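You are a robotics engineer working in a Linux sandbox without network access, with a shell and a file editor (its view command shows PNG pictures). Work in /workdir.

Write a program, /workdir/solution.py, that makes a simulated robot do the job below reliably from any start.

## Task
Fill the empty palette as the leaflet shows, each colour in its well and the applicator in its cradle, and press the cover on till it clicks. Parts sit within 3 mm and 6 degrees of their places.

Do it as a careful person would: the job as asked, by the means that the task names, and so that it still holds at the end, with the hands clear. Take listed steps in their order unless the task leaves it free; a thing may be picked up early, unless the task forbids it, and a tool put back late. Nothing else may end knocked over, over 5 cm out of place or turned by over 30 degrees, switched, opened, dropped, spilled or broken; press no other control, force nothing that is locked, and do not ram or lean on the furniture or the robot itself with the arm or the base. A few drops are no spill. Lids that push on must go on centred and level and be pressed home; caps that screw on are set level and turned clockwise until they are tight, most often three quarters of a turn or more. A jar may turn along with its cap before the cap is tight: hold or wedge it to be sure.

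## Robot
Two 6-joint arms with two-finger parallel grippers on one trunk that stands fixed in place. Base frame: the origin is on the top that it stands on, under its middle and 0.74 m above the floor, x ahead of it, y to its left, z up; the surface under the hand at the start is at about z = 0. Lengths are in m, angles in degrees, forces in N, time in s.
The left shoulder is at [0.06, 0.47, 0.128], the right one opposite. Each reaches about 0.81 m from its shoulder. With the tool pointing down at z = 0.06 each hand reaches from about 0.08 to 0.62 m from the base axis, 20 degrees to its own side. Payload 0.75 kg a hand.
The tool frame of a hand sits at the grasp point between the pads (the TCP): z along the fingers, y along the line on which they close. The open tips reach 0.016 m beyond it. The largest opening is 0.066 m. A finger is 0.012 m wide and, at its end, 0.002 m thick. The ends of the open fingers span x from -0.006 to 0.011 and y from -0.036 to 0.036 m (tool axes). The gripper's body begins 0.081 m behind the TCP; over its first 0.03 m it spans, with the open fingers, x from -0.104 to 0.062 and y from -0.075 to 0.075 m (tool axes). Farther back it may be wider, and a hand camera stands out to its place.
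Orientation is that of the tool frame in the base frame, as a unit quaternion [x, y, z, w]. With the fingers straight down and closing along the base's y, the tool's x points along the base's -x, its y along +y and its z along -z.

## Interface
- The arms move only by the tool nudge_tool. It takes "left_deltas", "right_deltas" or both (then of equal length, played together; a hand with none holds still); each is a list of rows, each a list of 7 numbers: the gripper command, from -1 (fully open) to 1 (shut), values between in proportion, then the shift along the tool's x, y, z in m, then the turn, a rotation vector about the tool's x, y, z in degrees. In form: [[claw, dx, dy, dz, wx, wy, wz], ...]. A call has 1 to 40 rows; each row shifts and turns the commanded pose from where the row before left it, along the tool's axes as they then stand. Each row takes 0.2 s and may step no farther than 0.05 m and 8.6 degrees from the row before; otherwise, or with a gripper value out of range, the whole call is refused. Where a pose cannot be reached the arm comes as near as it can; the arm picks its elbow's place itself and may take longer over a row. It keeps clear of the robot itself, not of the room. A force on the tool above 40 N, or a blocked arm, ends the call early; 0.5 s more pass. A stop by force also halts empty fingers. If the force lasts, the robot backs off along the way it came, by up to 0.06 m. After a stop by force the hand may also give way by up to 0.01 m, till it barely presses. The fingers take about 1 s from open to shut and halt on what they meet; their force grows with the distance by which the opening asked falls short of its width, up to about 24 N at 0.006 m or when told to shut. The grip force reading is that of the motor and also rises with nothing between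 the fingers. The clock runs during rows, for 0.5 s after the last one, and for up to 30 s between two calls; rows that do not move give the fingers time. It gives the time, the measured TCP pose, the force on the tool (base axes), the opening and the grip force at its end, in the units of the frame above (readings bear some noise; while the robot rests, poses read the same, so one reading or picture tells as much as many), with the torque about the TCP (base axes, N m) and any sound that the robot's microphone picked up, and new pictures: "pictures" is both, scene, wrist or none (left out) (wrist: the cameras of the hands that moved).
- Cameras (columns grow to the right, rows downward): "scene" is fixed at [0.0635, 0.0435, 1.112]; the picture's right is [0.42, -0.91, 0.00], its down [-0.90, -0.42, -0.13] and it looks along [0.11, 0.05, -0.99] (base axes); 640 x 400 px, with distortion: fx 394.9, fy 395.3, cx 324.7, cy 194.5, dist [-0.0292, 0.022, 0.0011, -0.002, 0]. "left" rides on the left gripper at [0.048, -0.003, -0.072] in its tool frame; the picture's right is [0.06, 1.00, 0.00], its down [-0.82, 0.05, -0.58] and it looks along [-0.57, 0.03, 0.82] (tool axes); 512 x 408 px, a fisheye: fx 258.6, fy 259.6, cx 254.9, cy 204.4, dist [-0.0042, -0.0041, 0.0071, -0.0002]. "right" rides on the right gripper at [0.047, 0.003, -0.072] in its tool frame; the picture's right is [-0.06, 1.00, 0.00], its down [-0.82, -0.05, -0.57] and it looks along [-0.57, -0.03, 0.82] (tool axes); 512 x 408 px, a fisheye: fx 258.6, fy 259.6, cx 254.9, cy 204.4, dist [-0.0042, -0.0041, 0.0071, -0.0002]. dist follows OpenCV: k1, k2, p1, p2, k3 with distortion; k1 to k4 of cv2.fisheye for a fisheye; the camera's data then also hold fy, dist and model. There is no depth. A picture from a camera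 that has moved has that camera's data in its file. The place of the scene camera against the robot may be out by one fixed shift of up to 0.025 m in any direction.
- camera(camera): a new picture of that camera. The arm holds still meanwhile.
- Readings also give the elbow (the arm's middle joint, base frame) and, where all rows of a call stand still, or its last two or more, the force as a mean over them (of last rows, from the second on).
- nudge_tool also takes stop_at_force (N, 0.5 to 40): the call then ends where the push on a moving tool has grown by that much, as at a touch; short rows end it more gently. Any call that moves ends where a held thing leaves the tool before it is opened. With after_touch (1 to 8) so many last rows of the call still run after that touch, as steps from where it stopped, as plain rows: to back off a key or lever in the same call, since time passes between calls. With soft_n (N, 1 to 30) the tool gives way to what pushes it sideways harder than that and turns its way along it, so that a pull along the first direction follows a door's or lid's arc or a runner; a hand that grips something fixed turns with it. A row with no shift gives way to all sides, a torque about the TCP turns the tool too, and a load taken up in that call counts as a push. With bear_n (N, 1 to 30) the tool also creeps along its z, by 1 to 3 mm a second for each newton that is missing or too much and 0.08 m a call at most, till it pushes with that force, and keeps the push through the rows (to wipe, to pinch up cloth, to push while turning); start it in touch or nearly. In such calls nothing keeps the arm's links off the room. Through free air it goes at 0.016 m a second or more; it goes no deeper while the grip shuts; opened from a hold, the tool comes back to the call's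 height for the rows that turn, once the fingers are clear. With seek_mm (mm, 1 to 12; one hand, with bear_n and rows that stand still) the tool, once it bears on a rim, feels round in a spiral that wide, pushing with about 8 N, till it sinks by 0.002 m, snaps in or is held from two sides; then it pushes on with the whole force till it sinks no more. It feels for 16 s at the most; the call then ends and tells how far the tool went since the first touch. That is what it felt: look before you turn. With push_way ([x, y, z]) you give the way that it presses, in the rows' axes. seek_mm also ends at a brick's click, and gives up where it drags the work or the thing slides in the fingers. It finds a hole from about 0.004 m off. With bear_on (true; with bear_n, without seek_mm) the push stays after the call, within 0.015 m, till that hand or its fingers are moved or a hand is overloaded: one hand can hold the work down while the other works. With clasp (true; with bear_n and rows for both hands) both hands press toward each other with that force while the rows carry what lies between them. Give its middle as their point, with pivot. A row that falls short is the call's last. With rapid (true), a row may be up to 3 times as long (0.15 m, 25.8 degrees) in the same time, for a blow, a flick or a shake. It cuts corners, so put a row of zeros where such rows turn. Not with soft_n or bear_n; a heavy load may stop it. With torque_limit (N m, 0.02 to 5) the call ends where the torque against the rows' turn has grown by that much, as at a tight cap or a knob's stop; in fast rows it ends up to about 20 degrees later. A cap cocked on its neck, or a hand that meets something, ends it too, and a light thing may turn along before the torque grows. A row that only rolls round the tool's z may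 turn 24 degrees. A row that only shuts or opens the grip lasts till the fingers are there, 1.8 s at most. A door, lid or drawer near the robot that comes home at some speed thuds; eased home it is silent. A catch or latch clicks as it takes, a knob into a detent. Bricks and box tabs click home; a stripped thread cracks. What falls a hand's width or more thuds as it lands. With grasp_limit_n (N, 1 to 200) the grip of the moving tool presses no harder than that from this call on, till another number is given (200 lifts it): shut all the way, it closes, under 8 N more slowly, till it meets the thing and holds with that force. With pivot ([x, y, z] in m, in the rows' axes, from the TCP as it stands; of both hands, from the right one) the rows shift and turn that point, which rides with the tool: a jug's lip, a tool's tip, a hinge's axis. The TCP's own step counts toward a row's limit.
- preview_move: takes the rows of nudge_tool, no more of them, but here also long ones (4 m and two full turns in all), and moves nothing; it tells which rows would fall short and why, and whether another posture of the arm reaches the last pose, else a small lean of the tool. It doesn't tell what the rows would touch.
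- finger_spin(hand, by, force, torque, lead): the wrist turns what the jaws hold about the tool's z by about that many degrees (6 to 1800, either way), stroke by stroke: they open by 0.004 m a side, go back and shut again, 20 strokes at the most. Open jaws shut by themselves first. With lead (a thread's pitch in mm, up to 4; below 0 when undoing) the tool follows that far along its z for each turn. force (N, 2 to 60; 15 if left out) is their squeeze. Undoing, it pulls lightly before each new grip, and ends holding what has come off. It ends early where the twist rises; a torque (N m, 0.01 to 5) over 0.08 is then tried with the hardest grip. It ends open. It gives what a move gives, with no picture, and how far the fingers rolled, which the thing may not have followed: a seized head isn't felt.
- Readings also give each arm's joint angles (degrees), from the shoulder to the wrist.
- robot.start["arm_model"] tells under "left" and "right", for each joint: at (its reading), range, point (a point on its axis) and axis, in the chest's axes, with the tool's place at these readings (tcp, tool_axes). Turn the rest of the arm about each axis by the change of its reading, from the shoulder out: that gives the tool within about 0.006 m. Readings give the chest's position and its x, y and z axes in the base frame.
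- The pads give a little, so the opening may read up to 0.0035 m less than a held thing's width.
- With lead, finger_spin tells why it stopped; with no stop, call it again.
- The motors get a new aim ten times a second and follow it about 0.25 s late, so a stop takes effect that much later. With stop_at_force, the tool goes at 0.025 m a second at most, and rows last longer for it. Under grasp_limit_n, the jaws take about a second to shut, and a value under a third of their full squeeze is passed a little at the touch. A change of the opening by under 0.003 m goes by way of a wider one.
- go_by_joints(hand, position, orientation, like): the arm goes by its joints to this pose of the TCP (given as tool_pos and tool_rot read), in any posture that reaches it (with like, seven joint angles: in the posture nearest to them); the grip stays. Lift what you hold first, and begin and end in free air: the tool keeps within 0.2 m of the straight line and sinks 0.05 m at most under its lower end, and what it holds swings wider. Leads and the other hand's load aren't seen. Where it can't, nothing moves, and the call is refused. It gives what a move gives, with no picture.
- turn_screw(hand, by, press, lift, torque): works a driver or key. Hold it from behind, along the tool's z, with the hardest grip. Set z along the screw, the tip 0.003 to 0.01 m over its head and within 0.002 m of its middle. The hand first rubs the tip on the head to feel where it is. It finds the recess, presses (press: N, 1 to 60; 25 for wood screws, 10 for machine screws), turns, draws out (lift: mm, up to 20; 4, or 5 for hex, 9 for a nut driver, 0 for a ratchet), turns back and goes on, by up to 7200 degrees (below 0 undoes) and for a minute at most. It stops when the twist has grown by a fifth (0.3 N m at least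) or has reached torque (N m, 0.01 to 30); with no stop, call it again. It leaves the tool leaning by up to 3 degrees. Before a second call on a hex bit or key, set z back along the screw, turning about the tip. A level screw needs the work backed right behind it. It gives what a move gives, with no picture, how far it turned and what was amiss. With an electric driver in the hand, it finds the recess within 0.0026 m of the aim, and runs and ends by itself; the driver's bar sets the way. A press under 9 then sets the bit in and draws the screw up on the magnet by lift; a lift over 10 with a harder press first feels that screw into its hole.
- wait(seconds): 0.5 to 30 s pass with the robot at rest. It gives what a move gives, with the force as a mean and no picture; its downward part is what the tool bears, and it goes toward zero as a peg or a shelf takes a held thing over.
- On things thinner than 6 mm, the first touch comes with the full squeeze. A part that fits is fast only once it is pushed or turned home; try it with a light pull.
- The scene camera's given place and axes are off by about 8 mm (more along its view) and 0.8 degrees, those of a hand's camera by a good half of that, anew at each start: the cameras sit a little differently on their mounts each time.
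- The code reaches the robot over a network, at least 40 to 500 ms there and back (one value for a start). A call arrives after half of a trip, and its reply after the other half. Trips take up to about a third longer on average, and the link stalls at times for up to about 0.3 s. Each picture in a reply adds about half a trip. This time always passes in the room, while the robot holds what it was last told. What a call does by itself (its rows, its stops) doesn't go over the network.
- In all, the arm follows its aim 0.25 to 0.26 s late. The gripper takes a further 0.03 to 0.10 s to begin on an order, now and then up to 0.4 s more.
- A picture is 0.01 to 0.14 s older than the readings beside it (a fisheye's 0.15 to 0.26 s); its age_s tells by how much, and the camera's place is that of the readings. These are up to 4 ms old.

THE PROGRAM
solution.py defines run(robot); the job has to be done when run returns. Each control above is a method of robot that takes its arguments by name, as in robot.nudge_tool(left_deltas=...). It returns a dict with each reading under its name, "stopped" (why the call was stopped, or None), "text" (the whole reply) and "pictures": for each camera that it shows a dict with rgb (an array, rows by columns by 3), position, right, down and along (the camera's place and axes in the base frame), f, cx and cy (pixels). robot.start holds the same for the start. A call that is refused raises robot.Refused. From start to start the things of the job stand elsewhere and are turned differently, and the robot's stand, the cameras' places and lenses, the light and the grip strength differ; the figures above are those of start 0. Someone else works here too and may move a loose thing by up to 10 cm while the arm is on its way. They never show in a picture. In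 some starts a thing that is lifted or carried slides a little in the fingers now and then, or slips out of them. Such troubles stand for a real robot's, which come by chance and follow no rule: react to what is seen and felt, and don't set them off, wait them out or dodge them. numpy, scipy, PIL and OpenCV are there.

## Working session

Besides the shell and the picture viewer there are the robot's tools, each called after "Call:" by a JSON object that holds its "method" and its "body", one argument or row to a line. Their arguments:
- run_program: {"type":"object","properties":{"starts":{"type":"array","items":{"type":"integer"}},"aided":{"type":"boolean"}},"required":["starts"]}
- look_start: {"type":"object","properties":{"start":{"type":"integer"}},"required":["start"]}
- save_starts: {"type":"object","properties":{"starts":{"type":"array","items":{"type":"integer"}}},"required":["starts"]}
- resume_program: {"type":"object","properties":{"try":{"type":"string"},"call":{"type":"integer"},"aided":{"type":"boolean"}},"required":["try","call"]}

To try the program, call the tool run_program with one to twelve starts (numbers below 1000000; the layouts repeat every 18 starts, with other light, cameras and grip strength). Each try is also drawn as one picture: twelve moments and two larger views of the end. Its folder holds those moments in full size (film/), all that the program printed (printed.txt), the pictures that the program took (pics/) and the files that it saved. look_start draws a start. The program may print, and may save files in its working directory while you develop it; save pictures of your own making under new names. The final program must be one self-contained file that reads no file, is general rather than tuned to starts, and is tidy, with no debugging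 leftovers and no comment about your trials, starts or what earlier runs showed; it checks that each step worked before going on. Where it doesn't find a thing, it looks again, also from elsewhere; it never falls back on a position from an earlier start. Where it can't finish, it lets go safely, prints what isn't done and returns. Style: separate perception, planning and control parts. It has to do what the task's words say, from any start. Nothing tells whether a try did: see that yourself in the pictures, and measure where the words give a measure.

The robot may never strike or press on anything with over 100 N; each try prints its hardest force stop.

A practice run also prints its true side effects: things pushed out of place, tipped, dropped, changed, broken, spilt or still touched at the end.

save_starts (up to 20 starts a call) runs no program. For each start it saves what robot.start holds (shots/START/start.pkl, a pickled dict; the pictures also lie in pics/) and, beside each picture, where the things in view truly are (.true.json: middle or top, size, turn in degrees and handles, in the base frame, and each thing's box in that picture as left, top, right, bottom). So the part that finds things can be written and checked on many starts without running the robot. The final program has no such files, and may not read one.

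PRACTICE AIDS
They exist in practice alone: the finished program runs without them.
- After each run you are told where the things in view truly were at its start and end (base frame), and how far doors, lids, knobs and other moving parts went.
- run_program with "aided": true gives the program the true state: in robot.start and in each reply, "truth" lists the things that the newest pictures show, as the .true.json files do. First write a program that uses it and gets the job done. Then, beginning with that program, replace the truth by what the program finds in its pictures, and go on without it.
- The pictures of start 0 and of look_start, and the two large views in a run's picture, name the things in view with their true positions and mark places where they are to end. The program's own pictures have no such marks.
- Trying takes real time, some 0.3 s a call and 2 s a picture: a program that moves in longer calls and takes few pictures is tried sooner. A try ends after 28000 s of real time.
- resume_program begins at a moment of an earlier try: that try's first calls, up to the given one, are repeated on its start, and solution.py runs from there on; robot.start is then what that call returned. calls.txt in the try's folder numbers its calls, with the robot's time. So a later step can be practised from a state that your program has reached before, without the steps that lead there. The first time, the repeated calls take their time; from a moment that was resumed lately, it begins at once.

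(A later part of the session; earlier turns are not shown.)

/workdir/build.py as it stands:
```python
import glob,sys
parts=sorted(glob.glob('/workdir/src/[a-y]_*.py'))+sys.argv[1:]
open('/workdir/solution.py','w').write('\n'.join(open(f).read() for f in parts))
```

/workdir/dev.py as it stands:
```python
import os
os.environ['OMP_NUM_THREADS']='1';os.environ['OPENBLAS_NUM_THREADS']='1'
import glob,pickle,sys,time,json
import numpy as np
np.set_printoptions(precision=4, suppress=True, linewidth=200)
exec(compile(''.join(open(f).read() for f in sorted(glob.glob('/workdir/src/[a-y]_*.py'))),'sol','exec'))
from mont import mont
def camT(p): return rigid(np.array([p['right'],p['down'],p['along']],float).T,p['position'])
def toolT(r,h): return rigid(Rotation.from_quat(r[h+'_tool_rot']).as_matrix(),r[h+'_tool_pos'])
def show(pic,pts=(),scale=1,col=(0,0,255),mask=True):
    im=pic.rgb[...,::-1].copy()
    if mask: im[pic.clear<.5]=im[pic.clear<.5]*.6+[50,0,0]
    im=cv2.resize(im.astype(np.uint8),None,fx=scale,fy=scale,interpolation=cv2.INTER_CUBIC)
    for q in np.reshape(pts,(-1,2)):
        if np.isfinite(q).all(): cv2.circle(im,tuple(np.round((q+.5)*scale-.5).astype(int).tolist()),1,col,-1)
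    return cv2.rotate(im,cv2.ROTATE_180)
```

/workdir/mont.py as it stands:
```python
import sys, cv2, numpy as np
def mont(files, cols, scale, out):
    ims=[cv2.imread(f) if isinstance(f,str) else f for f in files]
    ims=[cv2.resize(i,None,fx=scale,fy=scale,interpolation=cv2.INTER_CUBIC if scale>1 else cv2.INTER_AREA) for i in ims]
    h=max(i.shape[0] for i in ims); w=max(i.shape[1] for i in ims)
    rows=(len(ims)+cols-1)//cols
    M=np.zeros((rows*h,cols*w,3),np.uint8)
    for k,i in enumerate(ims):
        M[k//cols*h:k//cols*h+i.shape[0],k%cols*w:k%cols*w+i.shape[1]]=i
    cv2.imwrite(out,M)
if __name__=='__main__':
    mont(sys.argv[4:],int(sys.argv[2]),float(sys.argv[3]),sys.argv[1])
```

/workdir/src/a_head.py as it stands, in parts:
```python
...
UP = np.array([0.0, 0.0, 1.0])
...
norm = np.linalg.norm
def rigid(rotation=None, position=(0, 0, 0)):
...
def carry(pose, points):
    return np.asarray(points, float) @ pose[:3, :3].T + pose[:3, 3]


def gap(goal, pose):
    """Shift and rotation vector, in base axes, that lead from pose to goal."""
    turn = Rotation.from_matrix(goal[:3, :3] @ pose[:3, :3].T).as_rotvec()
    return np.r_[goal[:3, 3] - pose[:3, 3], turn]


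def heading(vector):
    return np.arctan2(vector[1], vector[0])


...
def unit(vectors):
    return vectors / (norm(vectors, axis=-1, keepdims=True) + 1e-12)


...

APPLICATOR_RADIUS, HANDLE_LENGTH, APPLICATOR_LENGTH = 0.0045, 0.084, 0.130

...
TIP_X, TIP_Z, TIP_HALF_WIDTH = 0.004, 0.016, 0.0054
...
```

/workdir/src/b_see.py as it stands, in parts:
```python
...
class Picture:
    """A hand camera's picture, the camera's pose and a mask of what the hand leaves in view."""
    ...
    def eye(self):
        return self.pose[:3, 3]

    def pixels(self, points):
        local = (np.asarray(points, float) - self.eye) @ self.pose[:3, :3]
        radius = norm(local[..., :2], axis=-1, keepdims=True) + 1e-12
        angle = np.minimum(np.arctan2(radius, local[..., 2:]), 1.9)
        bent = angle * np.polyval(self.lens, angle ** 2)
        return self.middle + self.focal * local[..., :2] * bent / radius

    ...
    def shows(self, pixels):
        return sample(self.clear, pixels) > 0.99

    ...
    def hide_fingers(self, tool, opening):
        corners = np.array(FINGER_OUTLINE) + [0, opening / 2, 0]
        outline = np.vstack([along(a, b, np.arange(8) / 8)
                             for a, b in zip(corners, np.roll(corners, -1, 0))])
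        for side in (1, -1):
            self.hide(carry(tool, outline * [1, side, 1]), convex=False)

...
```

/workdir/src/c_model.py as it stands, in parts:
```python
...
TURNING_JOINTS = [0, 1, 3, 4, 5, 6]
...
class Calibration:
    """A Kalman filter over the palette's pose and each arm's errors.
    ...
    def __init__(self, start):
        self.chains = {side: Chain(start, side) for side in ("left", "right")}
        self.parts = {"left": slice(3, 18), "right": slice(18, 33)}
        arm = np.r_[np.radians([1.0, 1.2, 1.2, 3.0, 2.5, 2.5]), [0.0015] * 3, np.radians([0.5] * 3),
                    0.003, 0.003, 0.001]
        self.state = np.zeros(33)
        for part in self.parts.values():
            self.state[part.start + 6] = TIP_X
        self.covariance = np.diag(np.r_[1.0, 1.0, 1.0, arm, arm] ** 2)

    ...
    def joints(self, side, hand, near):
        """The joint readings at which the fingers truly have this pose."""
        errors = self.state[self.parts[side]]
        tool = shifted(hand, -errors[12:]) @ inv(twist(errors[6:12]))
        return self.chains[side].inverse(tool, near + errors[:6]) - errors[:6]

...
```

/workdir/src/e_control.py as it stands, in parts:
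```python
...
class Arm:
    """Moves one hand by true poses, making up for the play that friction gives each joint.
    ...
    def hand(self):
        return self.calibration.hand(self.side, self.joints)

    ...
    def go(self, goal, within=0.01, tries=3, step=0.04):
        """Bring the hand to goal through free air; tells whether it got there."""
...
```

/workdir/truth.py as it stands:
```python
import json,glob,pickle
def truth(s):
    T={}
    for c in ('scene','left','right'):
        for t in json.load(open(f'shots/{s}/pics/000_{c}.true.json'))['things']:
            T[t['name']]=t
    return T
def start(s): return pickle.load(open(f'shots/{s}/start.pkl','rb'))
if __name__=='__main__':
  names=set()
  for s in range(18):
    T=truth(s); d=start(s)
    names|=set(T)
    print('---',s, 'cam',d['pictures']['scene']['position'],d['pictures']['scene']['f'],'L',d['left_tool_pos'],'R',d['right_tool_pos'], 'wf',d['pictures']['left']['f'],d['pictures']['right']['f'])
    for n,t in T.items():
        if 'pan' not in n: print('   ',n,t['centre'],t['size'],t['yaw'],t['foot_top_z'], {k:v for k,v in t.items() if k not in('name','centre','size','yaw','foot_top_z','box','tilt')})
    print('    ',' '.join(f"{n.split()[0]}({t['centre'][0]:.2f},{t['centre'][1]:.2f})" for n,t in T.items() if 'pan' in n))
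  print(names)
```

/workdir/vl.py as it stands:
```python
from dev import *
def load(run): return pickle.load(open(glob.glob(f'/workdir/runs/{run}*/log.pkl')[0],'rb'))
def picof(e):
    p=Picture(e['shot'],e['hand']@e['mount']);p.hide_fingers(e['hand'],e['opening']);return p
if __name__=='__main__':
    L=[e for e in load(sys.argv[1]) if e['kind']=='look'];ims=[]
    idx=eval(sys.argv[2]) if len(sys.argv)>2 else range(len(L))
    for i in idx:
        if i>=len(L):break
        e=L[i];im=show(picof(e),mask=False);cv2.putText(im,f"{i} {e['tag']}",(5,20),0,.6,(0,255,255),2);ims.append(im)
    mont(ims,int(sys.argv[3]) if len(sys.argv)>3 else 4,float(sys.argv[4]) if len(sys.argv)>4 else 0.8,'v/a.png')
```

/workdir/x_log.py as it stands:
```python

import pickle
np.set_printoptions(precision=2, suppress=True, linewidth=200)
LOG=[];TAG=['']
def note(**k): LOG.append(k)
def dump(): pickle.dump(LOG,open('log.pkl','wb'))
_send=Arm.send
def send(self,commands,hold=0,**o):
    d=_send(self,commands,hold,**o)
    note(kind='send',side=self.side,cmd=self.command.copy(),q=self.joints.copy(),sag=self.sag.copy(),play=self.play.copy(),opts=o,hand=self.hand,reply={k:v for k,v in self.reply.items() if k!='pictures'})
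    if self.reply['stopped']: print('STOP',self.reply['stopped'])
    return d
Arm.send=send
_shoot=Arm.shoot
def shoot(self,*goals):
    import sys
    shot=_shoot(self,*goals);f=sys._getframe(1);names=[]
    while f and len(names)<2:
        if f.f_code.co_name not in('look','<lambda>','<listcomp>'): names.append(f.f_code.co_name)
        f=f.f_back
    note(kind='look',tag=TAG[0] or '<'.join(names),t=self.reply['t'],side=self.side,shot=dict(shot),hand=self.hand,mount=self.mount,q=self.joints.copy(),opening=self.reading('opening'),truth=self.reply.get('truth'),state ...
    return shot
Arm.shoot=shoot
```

```bash
cd /workdir; ls shots shots/0 shots/0/pics; python mont.py v/a.png 3 1 shots/{0,1,2,3,4,5}/pics/000_scene.png; python truth.py | head -40
```

```text
shots:
0
1
10
11
12
13
14
15
16
17
2
3
4
5
6
7
8
9

shots/0:
pics
start.pkl

shots/0/pics:
000_left.json
000_left.png
000_left.true.json
000_right.json
000_right.png
000_right.true.json
000_scene.json
000_scene.png
000_scene.true.json
--- 0 cam [0.0635 0.0435 1.112 ] 394.9 L [0.3542, 0.4531, 0.2606] R [0.3504, -0.0234, 0.2067] wf 258.6 258.6
    empty palette [0.345, -0.018, 0.009] [0.2, 0.164, 0.017] -90.0 [0.0, 0.017] {}
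    double-ended applicator [0.098, -0.278, 0.005] [0.13, 0.009, 0.009] 95.0 [0.0, 0.009] {}
    clear palette cover [0.364, -0.325, 0.024] [0.2, 0.164, 0.04] -104.0 [0.004, 0.044] {}
     cream(0.15,0.16) yellow(0.53,0.39) orange(0.14,0.28) red(0.24,0.46) pink(0.41,0.45) purple(0.27,0.17) blue(0.18,-0.09) teal(0.23,0.41) green(0.18,0.09) brown(0.47,-0.00) grey(0.43,0.24) black(0.57,0.33) gold(0.38,0.33)
--- 1 cam [-0.0625 -0.1345  1.0754] 473.6 L [0.266, 0.3239, 0.3394] R [0.3945, -0.4699, 0.2017] wf 258.6 258.6
    empty palette [0.345, -0.068, 0.009] [0.2, 0.164, 0.017] -90.0 [0.0, 0.017] {}
    double-ended applicator [0.111, -0.231, 0.005] [0.13, 0.009, 0.009] 61.0 [0.0, 0.009] {}
    clear palette cover [0.385, -0.369, 0.024] [0.2, 0.164, 0.04] -94.0 [0.004, 0.044] {}
    palette cover tray [0.357, -0.368, 0.005] [0.24, 0.25, 0.01] -94.0 [0.0, 0.01] {}
     cream(0.16,0.00) yellow(0.38,0.11) orange(0.24,0.40) red(0.35,0.39) pink(0.26,0.25) purple(0.25,0.12) blue(0.06,0.18) teal(0.31,0.29) green(0.16,0.36) brown(0.17,0.16) grey(0.44,0.17) black(0.52,0.36)
--- 2 cam [-0.0116  0.0116  1.0477] 526.4 L [0.3272, 0.2612, 0.2913] R [0.3465, -0.0563, 0.2084] wf 258.6 258.6
    empty palette [0.362, -0.086, 0.009] [0.2, 0.164, 0.017] 6.0 [0.0, 0.017] {}
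    double-ended applicator [0.149, -0.23, 0.005] [0.13, 0.009, 0.009] 172.0 [0.0, 0.009] {}
    clear palette cover [0.377, -0.351, 0.024] [0.2, 0.164, 0.04] -88.0 [0.004, 0.044] {}
     cream(0.27,0.23) yellow(0.61,0.25) orange(0.44,0.18) red(0.54,0.27) pink(0.48,0.37) purple(0.38,0.09) blue(0.18,0.13) teal(0.16,0.07) green(0.24,0.37) brown(0.16,0.23) grey(0.10,0.20) black(0.25,0.15) gold(0.38,0.28)
--- 3 cam [-0.0891  0.2395  1.3758] 506.6 L [0.3269, 0.1321, 0.208] R [0.3254, -0.1357, 0.2493] wf 258.6 258.6
    empty palette [0.345, -0.068, 0.009] [0.2, 0.164, 0.017] -90.0 [0.0, 0.017] {}
    double-ended applicator [0.181, -0.034, 0.005] [0.13, 0.009, 0.009] -96.0 [0.0, 0.009] {}
    clear palette cover [0.333, -0.357, 0.024] [0.2, 0.164, 0.04] -98.0 [0.004, 0.044] {}
     cream(0.27,0.30) yellow(0.44,0.23) orange(0.16,0.25) red(0.35,0.41) pink(0.16,0.16) purple(0.23,-0.10) blue(0.20,-0.16) teal(0.40,0.17) green(0.47,-0.07) brown(0.28,0.23) grey(0.17,0.08) black(0.56,0.16) white(0.32,0.16)
--- 4 cam [-0.09    0.1433  1.0522] 428.5 L [0.301, 0.3775, 0.2382] R [0.286, -0.0038, 0.2075] wf 258.6 258.6
    empty palette [0.247, -0.021, 0.009] [0.2, 0.164, 0.017] -85.0 [0.0, 0.017] {}
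    double-ended applicator [0.248, -0.272, 0.009] [0.13, 0.009, 0.009] -90.0 [0.004, 0.013] {}
    clear palette cover [0.373, -0.272, 0.024] [0.2, 0.164, 0.04] -90.0 [0.004, 0.044] {}
     cream(0.19,0.22) yellow(0.46,0.07) orange(0.21,0.43) red(0.54,0.26) pink(0.39,0.08) purple(0.12,0.21) blue(0.44,0.28) teal(0.35,0.41) green(0.40,-0.10) brown(0.16,0.14) grey(0.38,0.47) black(0.06,0.18) gold(0.38,0.33)
--- 5 cam [-0.095   0.0838  1.056 ] 420.0 L [0.32, 0.4805, 0.2692] R [0.2867, 0.0095, 0.2075] wf 258.6 258.6
    empty palette [0.221, -0.034, 0.009] [0.2, 0.164, 0.017] 175.0 [0.0, 0.017] {}
    double-ended applicator [0.067, -0.206, 0.005] [0.13, 0.009, 0.009] -66.0 [0.0, 0.009] {}
    clear palette cover [0.317, -0.284, 0.024] [0.2, 0.164, 0.04] -89.0 [0.004, 0.044] {}
     cream(0.14,0.21) yellow(0.22,0.34) orange(0.07,0.21) red(0.25,0.28) pink(0.52,0.31) purple(0.12,0.15) blue(0.37,-0.01) teal(0.21,0.20) green(0.24,0.41) brown(0.32,0.17) grey(0.42,0.01) black(0.30,0.09) white(0.27,0.21)
--- 6 cam [-0.0898 -0.1804  1.3719] 526.4 L [0.3618, 0.2085, 0.2088] R [0.3348, -0.1071, 0.2082] wf 258.6 258.6
    empty palette [0.345, -0.068, 0.009] [0.2, 0.164, 0.017] -90.0 [0.0, 0.017] {}
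    double-ended applicator [0.135, -0.153, 0.005] [0.13, 0.009, 0.009] -123.0 [0.0, 0.009] {}
    clear palette cover [0.351, -0.371, 0.024] [0.2, 0.164, 0.04] -91.0 [0.004, 0.044] {}
     cream(0.55,0.23) yellow(0.36,0.41) orange(0.45,0.20) red(0.62,0.28) pink(0.44,0.25) purple(0.23,-0.02) blue(0.16,0.37) teal(0.09,0.13) green(0.18,0.04) brown(0.18,0.26) grey(0.24,0.20) black(0.47,0.01) white(0.32,0.16)
--- 7 cam [0.0733 0.0081 1.102 ] 393.2 L [0.3868, 0.3811, 0.2318] R [0.2861, -0.0167, 0.2293] wf 258.6 258.6
    empty palette [0.345, -0.068, 0.009] [0.2, 0.164, 0.017] -90.0 [0.0, 0.017] {}
    double-ended applicator [0.138, -0.16, 0.005] [0.13, 0.009, 0.009] -54.0 [0.0, 0.009] {}
    clear palette cover [0.366, -0.365, 0.024] [0.2, 0.164, 0.04] -83.0 [0.004, 0.044] {}Exception ignored on flushing sys.stdout:
BrokenPipeError: [Errno 32] Broken pipe
```

View /workdir/v/a.png

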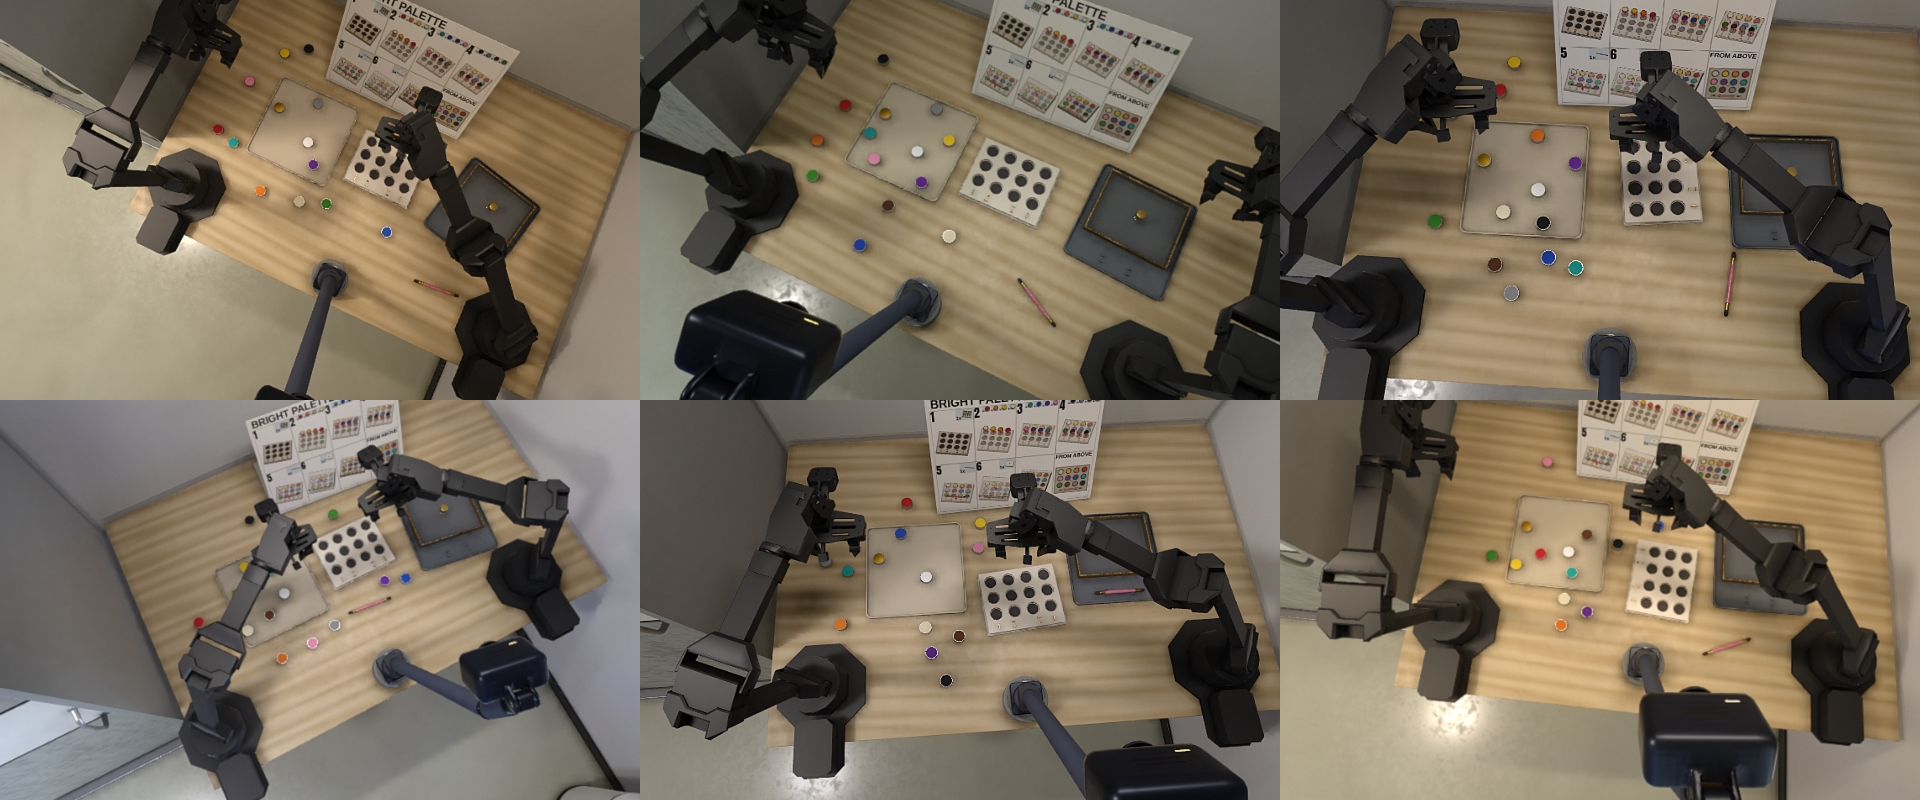

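```bash
cd /workdir; ls runs/004_start12/pics/*.png | wc -l; python - <<'E'
import cv2,glob
from mont import mont
fs=sorted(glob.glob('runs/004_start12/pics/*.png'));print([f.split('/')[-1] for f in fs])
ims=[cv2.rotate(cv2.imread(f),cv2.ROTATE_180) for f in fs if 'scene' not in f]
for i,m in enumerate(ims): cv2.putText(m,str(i),(5,25),0,.8,(0,255,255),2)
mont(ims[:20],5,.76,'v/a.png')
E
```

```text
36
['000_left.png', '000_right.png', '000_scene.png', '002_left.png', '004_left.png', '005_left.png', '007_left.png', '008_left.png', '010_left.png', '011_left.png', '013_left.png', '014_left.png', '015_left.png', '017_left.png', '018_left.png', '019_left.png', '021_left.png', '022_left.png', '023_left.png', '025_left.png', '026_left.png', '063_right.png', '064_right.png', '066_right.png', '067_right.png', '069_right.png', '070_right.png', '071_right.png', '073_right.png', '074_right.png', '075_right.png', '077_right.png', '078_right.png', '079_right.png', '081_right.png', '082_right.png']
```

View /workdir/v/a.png

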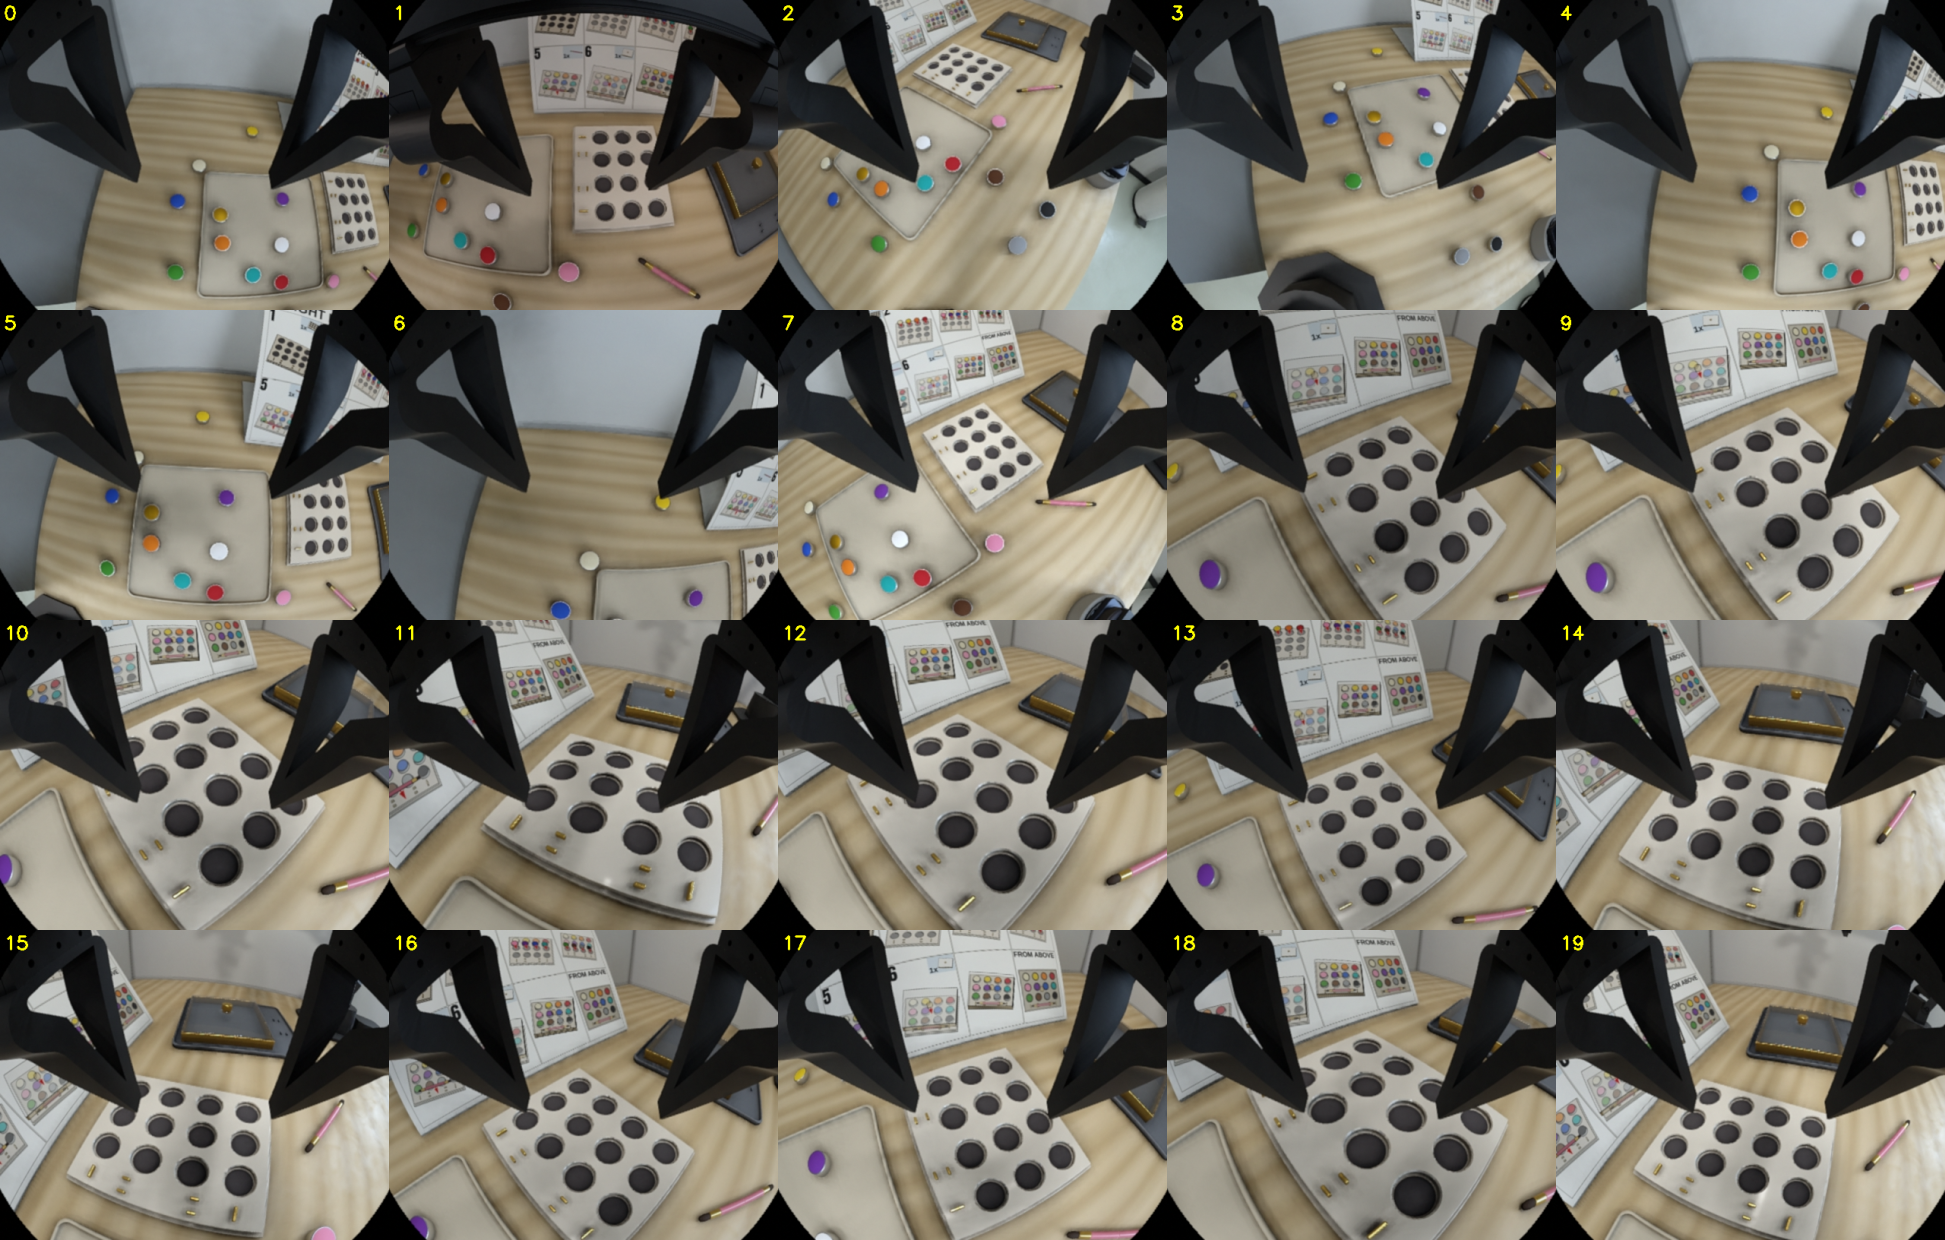

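```bash
cd /workdir; cat > cov.py <<'E'
from vl import *
import truth as TR
L=load('009');st=L[0]['start'];e=[x for x in L if x['kind']=='look'][5]
def hand_pose(tip, yaw, tilt=0.0):
    rotation = Rotation.from_euler("yz", [-tilt, yaw]).as_matrix() @ np.diag([-1.0, 1, -1])
    return rigid(rotation, np.array(tip) - TIP_Z * rotation[:, 2])
S={'left':[(0.36,0.40,.25,0,-10),(0.48,0.30,.22,0,0),(0.36,0.18,.25,0,-10),(0.28,0.08,.23,-40,-5),(0.16,0.20,.23,-70,-10),(0.22,0.33,.23,-20,-15)],
'right':[(0.36,-0.08,.235,0,0),(0.33,-0.3,.235,0,-10),(0.2,-0.22,.235,50,-10),(0.30,-0.12,.20,50,0)]}
cal=Calibration(st)
step=.004
x,y=np.meshgrid(np.arange(.72,-.05,-step),np.arange(.58,-.58,-step),indexing='ij');P=np.stack([x,y,0*x+.015],-1);N=0*x
for s in S:
  for p in S[s]:
    H=hand_pose(p[:3],np.radians(p[3]),np.radians(p[4]));q=cal.joints(s,H,np.radians(st[s+'_joint angles'])[TURNING_JOINTS]);print(s,p,np.degrees(q).round(),np.abs(gap(H,cal.hand(s,q))).max().round(4))
    pic=Picture(e['shot'],H@e['mount']);pic.hide_fingers(H,.066)
    v=pic.shows(pic.pixels(P))&(norm(P[...,:2]-pic.eye[:2],axis=2)<1.2*pic.eye[2])
    N+=cv2.erode(v.astype(np.uint8),cv2.getStructuringElement(cv2.MORPH_ELLIPSE,(9,9)))
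im=cv2.applyColorMap((np.clip(N,0,5)*50).astype(np.uint8),cv2.COLORMAP_VIRIDIS);im[N==0]=0;im[N==1]=(0,0,160);im=cv2.resize(im,None,fx=4,fy=4,interpolation=0)
for s in range(18):
    for n,t in TR.truth(s).items():
        if 'tray' in n: continue
        c=t['centre'];cv2.circle(im,(int((.58-c[1])*1000),int((.72-c[0])*1000)),4,(255,255,255) if 'pan' in n else (255,0,255),-1)
cv2.imwrite('v/a.png',im);print(np.degrees(cal.chains['left'].limits))
E
python cov.py
```

```text
left (0.36, 0.4, 0.25, 0, -10) [ 12.  -2.  86.   2. 106.  12.] 0.0
left (0.48, 0.3, 0.22, 0, 0) [22. 20. 60.  0. 99. 22.] 0.0
left (0.36, 0.18, 0.25, 0, -10) [ 40.  20.  57.   7. 111.  42.] 0.0
left (0.28, 0.08, 0.23, -40, -5) [ 60.  24.  53.   2. 108.  20.] 0.0
left (0.16, 0.2, 0.23, -70, -10) [ 70.  -6.  94.  -0. 102.  -0.] 0.0
left (0.22, 0.33, 0.23, -20, -15) [ 37. -17. 106.   4. 105.  17.] 0.0
right (0.36, -0.08, 0.235, 0, 0) [ 52.  33.  37.   0. 110.  52.] 0.0
right (0.33, -0.3, 0.235, 0, -10) [ 29.  -1.  87.   5. 102.  29.] 0.0
right (0.2, -0.22, 0.235, 50, -10) [ 59.  -6.  93.   2. 103.  10.] 0.0
right (0.3, -0.12, 0.2, 50, 0) [55. 14. 74.  0. 92.  5.] 0.0
[[-175.  175.]
 [-104.   70.]
 [   2.  178.]
 [-175.  175.]
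 [-105.  126.]
 [-175.  175.]]
```

View /workdir/v/a.png

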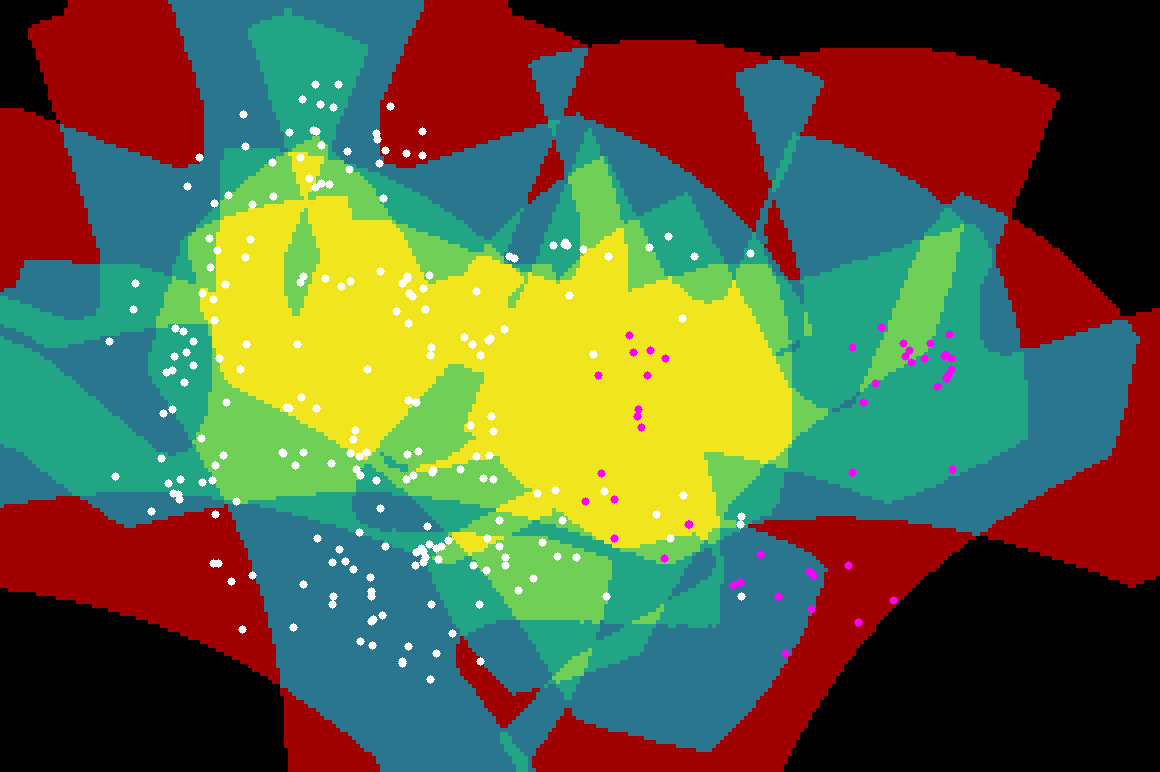

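```bash
cd /workdir; cat > cov2.py <<'E'
exec(open('cov.py').read().split("S={")[0])
cal=Calibration(st);step=.008
x,y=np.meshgrid(np.arange(.72,-.05,-step),np.arange(.58,-.58,-step),indexing='ij');P=np.stack([x,y,0*x+.015],-1)
W=np.zeros(x.shape)
for s in range(18):
    for n,t in TR.truth(s).items():
        if 'tray' in n: continue
        W+=np.exp(-((x-t['centre'][0])**2+(y-t['centre'][1])**2)/2/(.03 if 'pan' in n else .06)**2)*(1 if 'pan' in n else .5)
W=np.minimum(W,1.)*(x>0.0)*~((x>.52)&(y<.15))
for yy in(.47,-.47): W[(x-.06)**2+(y-yy)**2<.11**2]=0
C={'left':[],'right':[]}
for s,sg in(('left',1),('right',-1)):
  sh=cal.chains[s].shoulder
  for X,Y,tl,dy in product(np.arange(.12,.53,.04),np.arange(.04,.45,.04),(-20,-10,0),(-30,0,30)):
    az=np.degrees(heading(np.array([X,sg*Y,0])-sh));yw=round((az+dy)/10)*10
    H=hand_pose((X,sg*Y,.22),np.radians(yw),np.radians(tl));q=cal.joints(s,H,np.radians([-sg*30,10,70,0,100,0]))
    d=np.degrees(q)
    if np.abs(gap(H,cal.hand(s,q))).max()>1e-4 or d[4]>118 or d[2]<35 or d[2]>115 or d[1]<-22:continue
    if norm(carry(H,[0,0,-.12])[:2])<.22: continue
    pic=Picture(e['shot'],H@e['mount']);pic.hide_fingers(H,.066)
    v=pic.shows(pic.pixels(P))&(norm(P[...,:2]-pic.eye[:2],axis=2)<1.1*pic.eye[2])
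    C[s].append(((round(X,2),round(sg*Y,2),yw,tl),cv2.erode(v.astype(np.uint8),cv2.getStructuringElement(cv2.MORPH_ELLIPSE,(7,7))).astype(int)))
val=np.array([0,.7,1,1.05]+[1.05]*20);rng=np.random.default_rng(0);sides=['left']*6+['right']*4;best=None
for rep in range(3):
  sel=[rng.integers(len(C[s])) for s in sides]
  for it in range(4):
    for k,s in enumerate(sides):
        N=sum(C[t][i][1] for j,(t,i) in enumerate(zip(sides,sel)) if j!=k);g=(val[N+1]-val[N])*W
        sel[k]=int(np.argmax([np.sum(g*c[1]) for c in C[s]]))
  N=sum(C[t][i][1] for t,i in zip(sides,sel));sc=np.sum(val[N]*W)/W.sum();print(sc,[C[t][i][0] for t,i in zip(sides,sel)])
  if best is None or sc>best[0]:best=(sc,N)
N=best[1]
im=cv2.applyColorMap((np.clip(N,0,5)*50).astype(np.uint8),cv2.COLORMAP_VIRIDIS);im[N==0]=0;im[N==1]=(0,0,160);im=cv2.resize(im,None,fx=8,fy=8,interpolation=0)
for s in range(18):
    for n,t in TR.truth(s).items():
        if 'tray' in n: continue
        c=t['centre'];cv2.circle(im,(int((.58-c[1])*1000),int((.72-c[0])*1000)),4,(255,255,255) if 'pan' in n else (255,0,255),-1)
cv2.imwrite('v/a.png',cv2.resize(im,None,fx=.6,fy=.6))
E
python cov2.py 2>&1 | sed 's/np.float64//g'
```

```text
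1.0265933146504715 [((0.4), (0.28), 0, -20), ((0.36), (0.16), -80, -10), ((0.4), (0.44), -40, -20), ((0.16), (0.2), -40, -20), ((0.36), (0.28), -60, -20), ((0.32), (0.2), -50, -20), ((0.24), (-0.28), 80, -20), ((0.24), (-0.24), 20, -20), ((0.2), (-0.2), 90, -20), ((0.32), (-0.2), 50, -20)]
1.0254656467311807 [((0.2), (0.2), -30, -20), ((0.24), (0.24), -20, -20), ((0.32), (0.2), -80, -20), ((0.32), (0.2), -20, -20), ((0.44), (0.24), 0, 0), ((0.52), (0.4), -40, -10), ((0.24), (-0.36), 30, -20), ((0.2), (-0.28), 80, -20), ((0.28), (-0.28), 40, -20), ((0.36), (-0.2), 40, -10)]
1.0256705994014401 [((0.48), (0.28), -50, -10), ((0.4), (0.16), -70, -10), ((0.32), (0.2), -50, -20), ((0.12), (0.2), -50, -20), ((0.2), (0.24), -30, -20), ((0.44), (0.4), -40, -20), ((0.24), (-0.28), 20, -20), ((0.24), (-0.28), 80, -20), ((0.24), (-0.24), 80, -20), ((0.32), (-0.24), 40, -20)]
```

View /workdir/v/a.png

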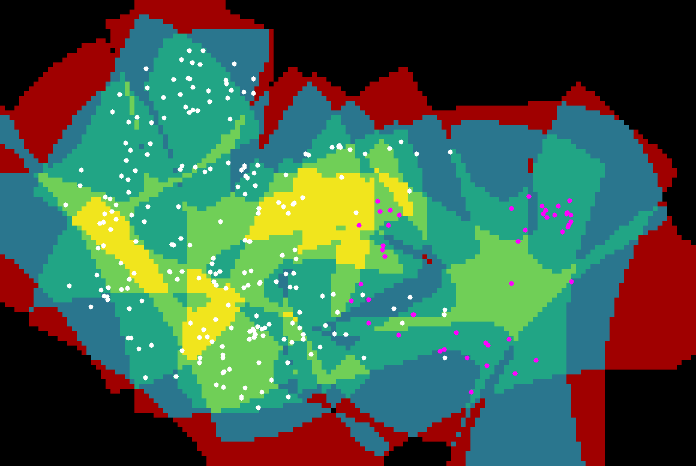

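```bash
cd /workdir; sed -i 's/np.radians(\[1.0, 1.2, 1.2, 3.0, 2.5, 2.5\])/np.radians([1.5, 1.2, 1.2, 3.0, 2.5, 2.5])/' src/c_model.py; sed -i 's/0.0045, 0.084, 0.130/0.0045, 0.078, 0.130/' src/a_head.py
cat > x3.py <<'E'
D=np.radians
def hand_pose(tip, yaw, tilt=0.0):
    rotation = Rotation.from_euler("yz", [-tilt, yaw]).as_matrix() @ np.diag([-1.0, 1, -1])
    return rigid(rotation, np.array(tip) - TIP_Z * rotation[:, 2])
def run(robot):
  try: main(robot)
  finally: dump()
def views(A,ps,tag,z=0.22):
    TAG[0]=tag
    for x,y,yaw,tilt in ps:
        A.shoot(hand_pose([x,y,z],D(yaw),D(tilt)))
def cal_views(A,c):
    u=unit((c-A.chain.shoulder)*[1,1,0]);az=heading(u);TAG[0]='cal'
    far=norm((c-A.chain.shoulder)[:2])
    back=max(0.02,far-0.53)
    for z,dy in[(0.11,-50),(0.085,50)]:
        A.shoot(hand_pose(c*[1,1,0]-back*u+z*UP,az+D(dy),0))
def main(robot):
    note(kind='start',start=robot.start)
    cal=Calibration(robot.start);L=Arm(robot,'left',cal);R=Arm(robot,'right',cal)
    def pal():
        for e in LOG[::-1]:
            for t in (e.get('truth') or e.get('start',{}).get('truth') or []):
                if t['name']=='empty palette': return np.array(t['centre'])
    views(L,[(0.40,0.28,0,-20),(0.36,0.28,-60,-20),(0.40,0.42,-40,-20)],'survey')
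    views(R,[(0.36,-0.10,30,-5),(0.24,-0.24,20,-20),(0.24,-0.28,80,-20),(0.2,-0.2,90,-20),(0.32,-0.2,50,-20)],'survey')
    cal_views(R,pal())
    views(R,[(0.44,-0.18,0,40)],'leaflet',0.13)
    R.go(hand_pose([0.30,-0.42,0.22],0,0),0.03)
    views(L,[(0.16,0.2,-40,-20),(0.32,0.2,-50,-20),(0.36,0.16,-80,-10),(0.32,0.06,-40,-5)],'survey')
    cal_views(L,pal())
    print('t',L.reply['t'])
E
python build.py x_log.py x3.py
```

```text
(no output)
```

Call:
{"method": "run_program", "body": {
  "starts": [100,101,102],
  "aided": true
}}

```text
start 100: the program ran to its end; ended at 56 s after 18 calls; force stops 0; side effects: none; picture: runs/010_start100/film.png
truly, at the start (base frame, m): empty palette middle [0.345, -0.068, 0.009], turned -90.0 degrees; cream eyeshadow pan middle [0.17, 0.24, 0.007], turned -54.0 degrees; yellow eyeshadow pan middle [0.515, 0.327, 0.007], turned 1.0 degrees; orange eyeshadow pan middle [0.438, 0.279, 0.011], turned 89.0 degrees; red eyeshadow pan middle [0.337, 0.395, 0.007], turned 148.0 degrees; pink eyeshadow pan middle [0.409, 0.183, 0.011], turned -40.0 degrees; purple eyeshadow pan middle [0.199, 0.08, 0.007], turned -44.0 degrees; blue eyeshadow pan middle [0.195, -0.16, 0.007], turned 20.0 degrees; teal eyeshadow pan middle [0.391, 0.404, 0.007], turned -9.0 degrees; green eyeshadow pan middle [0.059, 0.1, 0.007], turned 74.0 degrees; brown eyeshadow pan middle [0.176, 0.15, 0.007], turned -67.0 degrees; grey eyeshadow pan middle [0.436, 0.354, 0.007], turned 7.0 degrees; black eyeshadow pan middle [0.59, 0.266, 0.007], turned 113.0 degrees; double-ended applicator middle [0.155, -0.268, 0.005], turned 80.0 degrees; clear palette cover middle [0.37, -0.33, 0.024], turned -92.0 degrees; palette leaflet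 middle [0.616, -0.009, 0.133], turned -92.0 degrees
truly, at the end (base frame, m): empty palette middle [0.345, -0.068, 0.009], turned -90.0 degrees; cream eyeshadow pan middle [0.17, 0.24, 0.007], turned -54.0 degrees; yellow eyeshadow pan middle [0.515, 0.327, 0.007], turned 1.0 degrees; orange eyeshadow pan middle [0.438, 0.279, 0.011], turned 89.0 degrees; pink eyeshadow pan middle [0.409, 0.183, 0.011], turned -40.0 degrees; purple eyeshadow pan middle [0.199, 0.08, 0.007], turned -44.0 degrees; blue eyeshadow pan middle [0.195, -0.16, 0.007], turned 20.0 degrees; teal eyeshadow pan middle [0.391, 0.404, 0.007], turned -9.0 degrees; green eyeshadow pan middle [0.059, 0.1, 0.007], turned 74.0 degrees; brown eyeshadow pan middle [0.176, 0.15, 0.007], turned -67.0 degrees; grey eyeshadow pan middle [0.436, 0.354, 0.007], turned 7.0 degrees; black eyeshadow pan middle [0.59, 0.266, 0.007], turned 113.0 degrees; double-ended applicator middle [0.155, -0.268, 0.005], turned 80.0 degrees; clear palette cover middle [0.37, -0.33, 0.024], turned -92.0 degrees; white eyeshadow pan middle [0.317, 0.164, 0.011], turned 90.0 degrees; eyeshadow pan tray middle [0.345, 0.192, 0.005], turned -90.0 degrees
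t 55.8

start 101: the program ran to its end; ended at 51 s after 18 calls; force stops 0; side effects: none; picture: runs/010_start101/film.png
truly, at the start (base frame, m): empty palette middle [0.345, -0.068, 0.009], turned -90.0 degrees; cream eyeshadow pan middle [0.557, 0.307, 0.007], turned 163.0 degrees; yellow eyeshadow pan middle [0.2, 0.018, 0.007], turned -140.0 degrees; orange eyeshadow pan middle [0.124, 0.246, 0.007], turned -40.0 degrees; red eyeshadow pan middle [0.556, 0.2, 0.007], turned -9.0 degrees; pink eyeshadow pan middle [0.462, 0.334, 0.007], turned -163.0 degrees; purple eyeshadow pan middle [0.251, 0.224, 0.011], turned 62.0 degrees; blue eyeshadow pan middle [0.432, 0.156, 0.011], turned -9.0 degrees; teal eyeshadow pan middle [0.311, 0.408, 0.007], turned 77.0 degrees; green eyeshadow pan middle [0.475, 0.026, 0.007], turned 122.0 degrees; brown eyeshadow pan middle [0.238, 0.377, 0.007], turned 152.0 degrees; grey eyeshadow pan middle [0.25, 0.146, 0.011], turned 176.0 degrees; black eyeshadow pan middle [0.193, 0.152, 0.007], turned 170.0 degrees; double-ended applicator middle [0.165, -0.18, 0.005], turned -141.0 degrees; clear palette cover middle [0.364, -0.364, 0.024], turned -87.0 degrees; white eyeshadow pan middle [0.317, 0.164, 0.011], turned 90.0 degrees
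truly, at the end (base frame, m): empty palette middle [0.345, -0.068, 0.009], turned -90.0 degrees; cream eyeshadow pan middle [0.557, 0.307, 0.007], turned 163.0 degrees; yellow eyeshadow pan middle [0.2, 0.018, 0.007], turned -140.0 degrees; orange eyeshadow pan middle [0.124, 0.246, 0.007], turned -40.0 degrees; red eyeshadow pan middle [0.556, 0.2, 0.007], turned -9.0 degrees; pink eyeshadow pan middle [0.462, 0.334, 0.007], turned -163.0 degrees; purple eyeshadow pan middle [0.251, 0.224, 0.011], turned 62.0 degrees; blue eyeshadow pan middle [0.432, 0.156, 0.011], turned -9.0 degrees; green eyeshadow pan middle [0.475, 0.026, 0.007], turned 122.0 degrees; grey eyeshadow pan middle [0.25, 0.146, 0.011], turned 176.0 degrees; black eyeshadow pan middle [0.193, 0.152, 0.007], turned 170.0 degrees; double-ended applicator middle [0.165, -0.18, 0.005], turned -141.0 degrees; clear palette cover middle [0.364, -0.364, 0.024], turned -87.0 degrees; white eyeshadow pan middle [0.317, 0.164, 0.011], turned 90.0 degrees; eyeshadow pan tray middle [0.345, 0.192, 0.005], turned -90.0 degrees; palette cover tray middle [0.337, -0.365, 0.005], turned -87.0 degrees
t 51.2

start 102: the program ran to its end; ended at 57 s after 18 calls; force stops 0; side effects: none; picture: runs/010_start102/film.png
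truly, at the start (base frame, m): empty palette middle [0.384, -0.049, 0.009], turned 178.0 degrees; cream eyeshadow pan middle [0.481, 0.329, 0.007], turned 176.0 degrees; yellow eyeshadow pan middle [0.587, 0.204, 0.007], turned 179.0 degrees; orange eyeshadow pan middle [0.322, 0.278, 0.011], turned -53.0 degrees; red eyeshadow pan middle [0.245, 0.166, 0.011], turned 67.0 degrees; pink eyeshadow pan middle [0.227, 0.042, 0.007], turned -27.0 degrees; purple eyeshadow pan middle [0.411, 0.154, 0.011], turned -63.0 degrees; blue eyeshadow pan middle [0.399, 0.365, 0.007], turned 35.0 degrees; teal eyeshadow pan middle [0.263, 0.221, 0.011], turned 27.0 degrees; green eyeshadow pan middle [0.264, 0.356, 0.007], turned -68.0 degrees; brown eyeshadow pan middle [0.172, 0.143, 0.007], turned 137.0 degrees; grey eyeshadow pan middle [0.079, 0.22, 0.007], turned 60.0 degrees; black eyeshadow pan middle [0.066, 0.143, 0.007], turned -55.0 degrees; double-ended applicator middle [0.195, -0.109, 0.005], turned 48.0 degrees; clear palette cover middle [0.362, -0.346, 0.024], turned -83.0 degrees; palette cover tray middle [0.334, -0.349, 0.005], turned -83.0 degrees
truly, at the end (base frame, m): empty palette middle [0.384, -0.049, 0.009], turned 178.0 degrees; cream eyeshadow pan middle [0.481, 0.329, 0.007], turned 176.0 degrees; orange eyeshadow pan middle [0.322, 0.278, 0.011], turned -53.0 degrees; red eyeshadow pan middle [0.245, 0.166, 0.011], turned 67.0 degrees; pink eyeshadow pan middle [0.227, 0.042, 0.007], turned -27.0 degrees; purple eyeshadow pan middle [0.411, 0.154, 0.011], turned -63.0 degrees; blue eyeshadow pan middle [0.399, 0.365, 0.007], turned 35.0 degrees; teal eyeshadow pan middle [0.263, 0.221, 0.011], turned 27.0 degrees; green eyeshadow pan middle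 [0.264, 0.356, 0.007], turned -68.0 degrees; brown eyeshadow pan middle [0.172, 0.143, 0.007], turned 137.0 degrees; grey eyeshadow pan middle [0.079, 0.22, 0.007], turned 60.0 degrees; double-ended applicator middle [0.195, -0.109, 0.005], turned 48.0 degrees; clear palette cover middle [0.362, -0.346, 0.024], turned -83.0 degrees; white eyeshadow pan middle [0.317, 0.164, 0.011], turned 90.0 degrees; eyeshadow pan tray middle [0.345, 0.192, 0.005], turned -90.0 degrees; palette cover tray middle [0.334, -0.349, 0.005], turned -83.0 degrees
t 56.9
```

```bash
cd /workdir; python vl.py 010_start102 "range(20)" 5 .75; cat runs/010_start102/calls.txt | cut -c1-100 | head -30
```

```text
1 2.3 s nudge_tool
2 6.3 s nudge_tool
3 8.6 s nudge_tool
4 12.1 s nudge_tool
5 15.0 s nudge_tool
6 18.2 s nudge_tool
7 20.3 s nudge_tool
8 23.2 s nudge_tool
9 26.3 s nudge_tool
10 30.6 s nudge_tool
11 35.6 s nudge_tool
12 38.5 s nudge_tool
13 41.7 s nudge_tool
14 43.9 s nudge_tool
15 46.4 s nudge_tool
16 49.3 s nudge_tool
17 52.6 s nudge_tool
18 56.9 s nudge_tool
```

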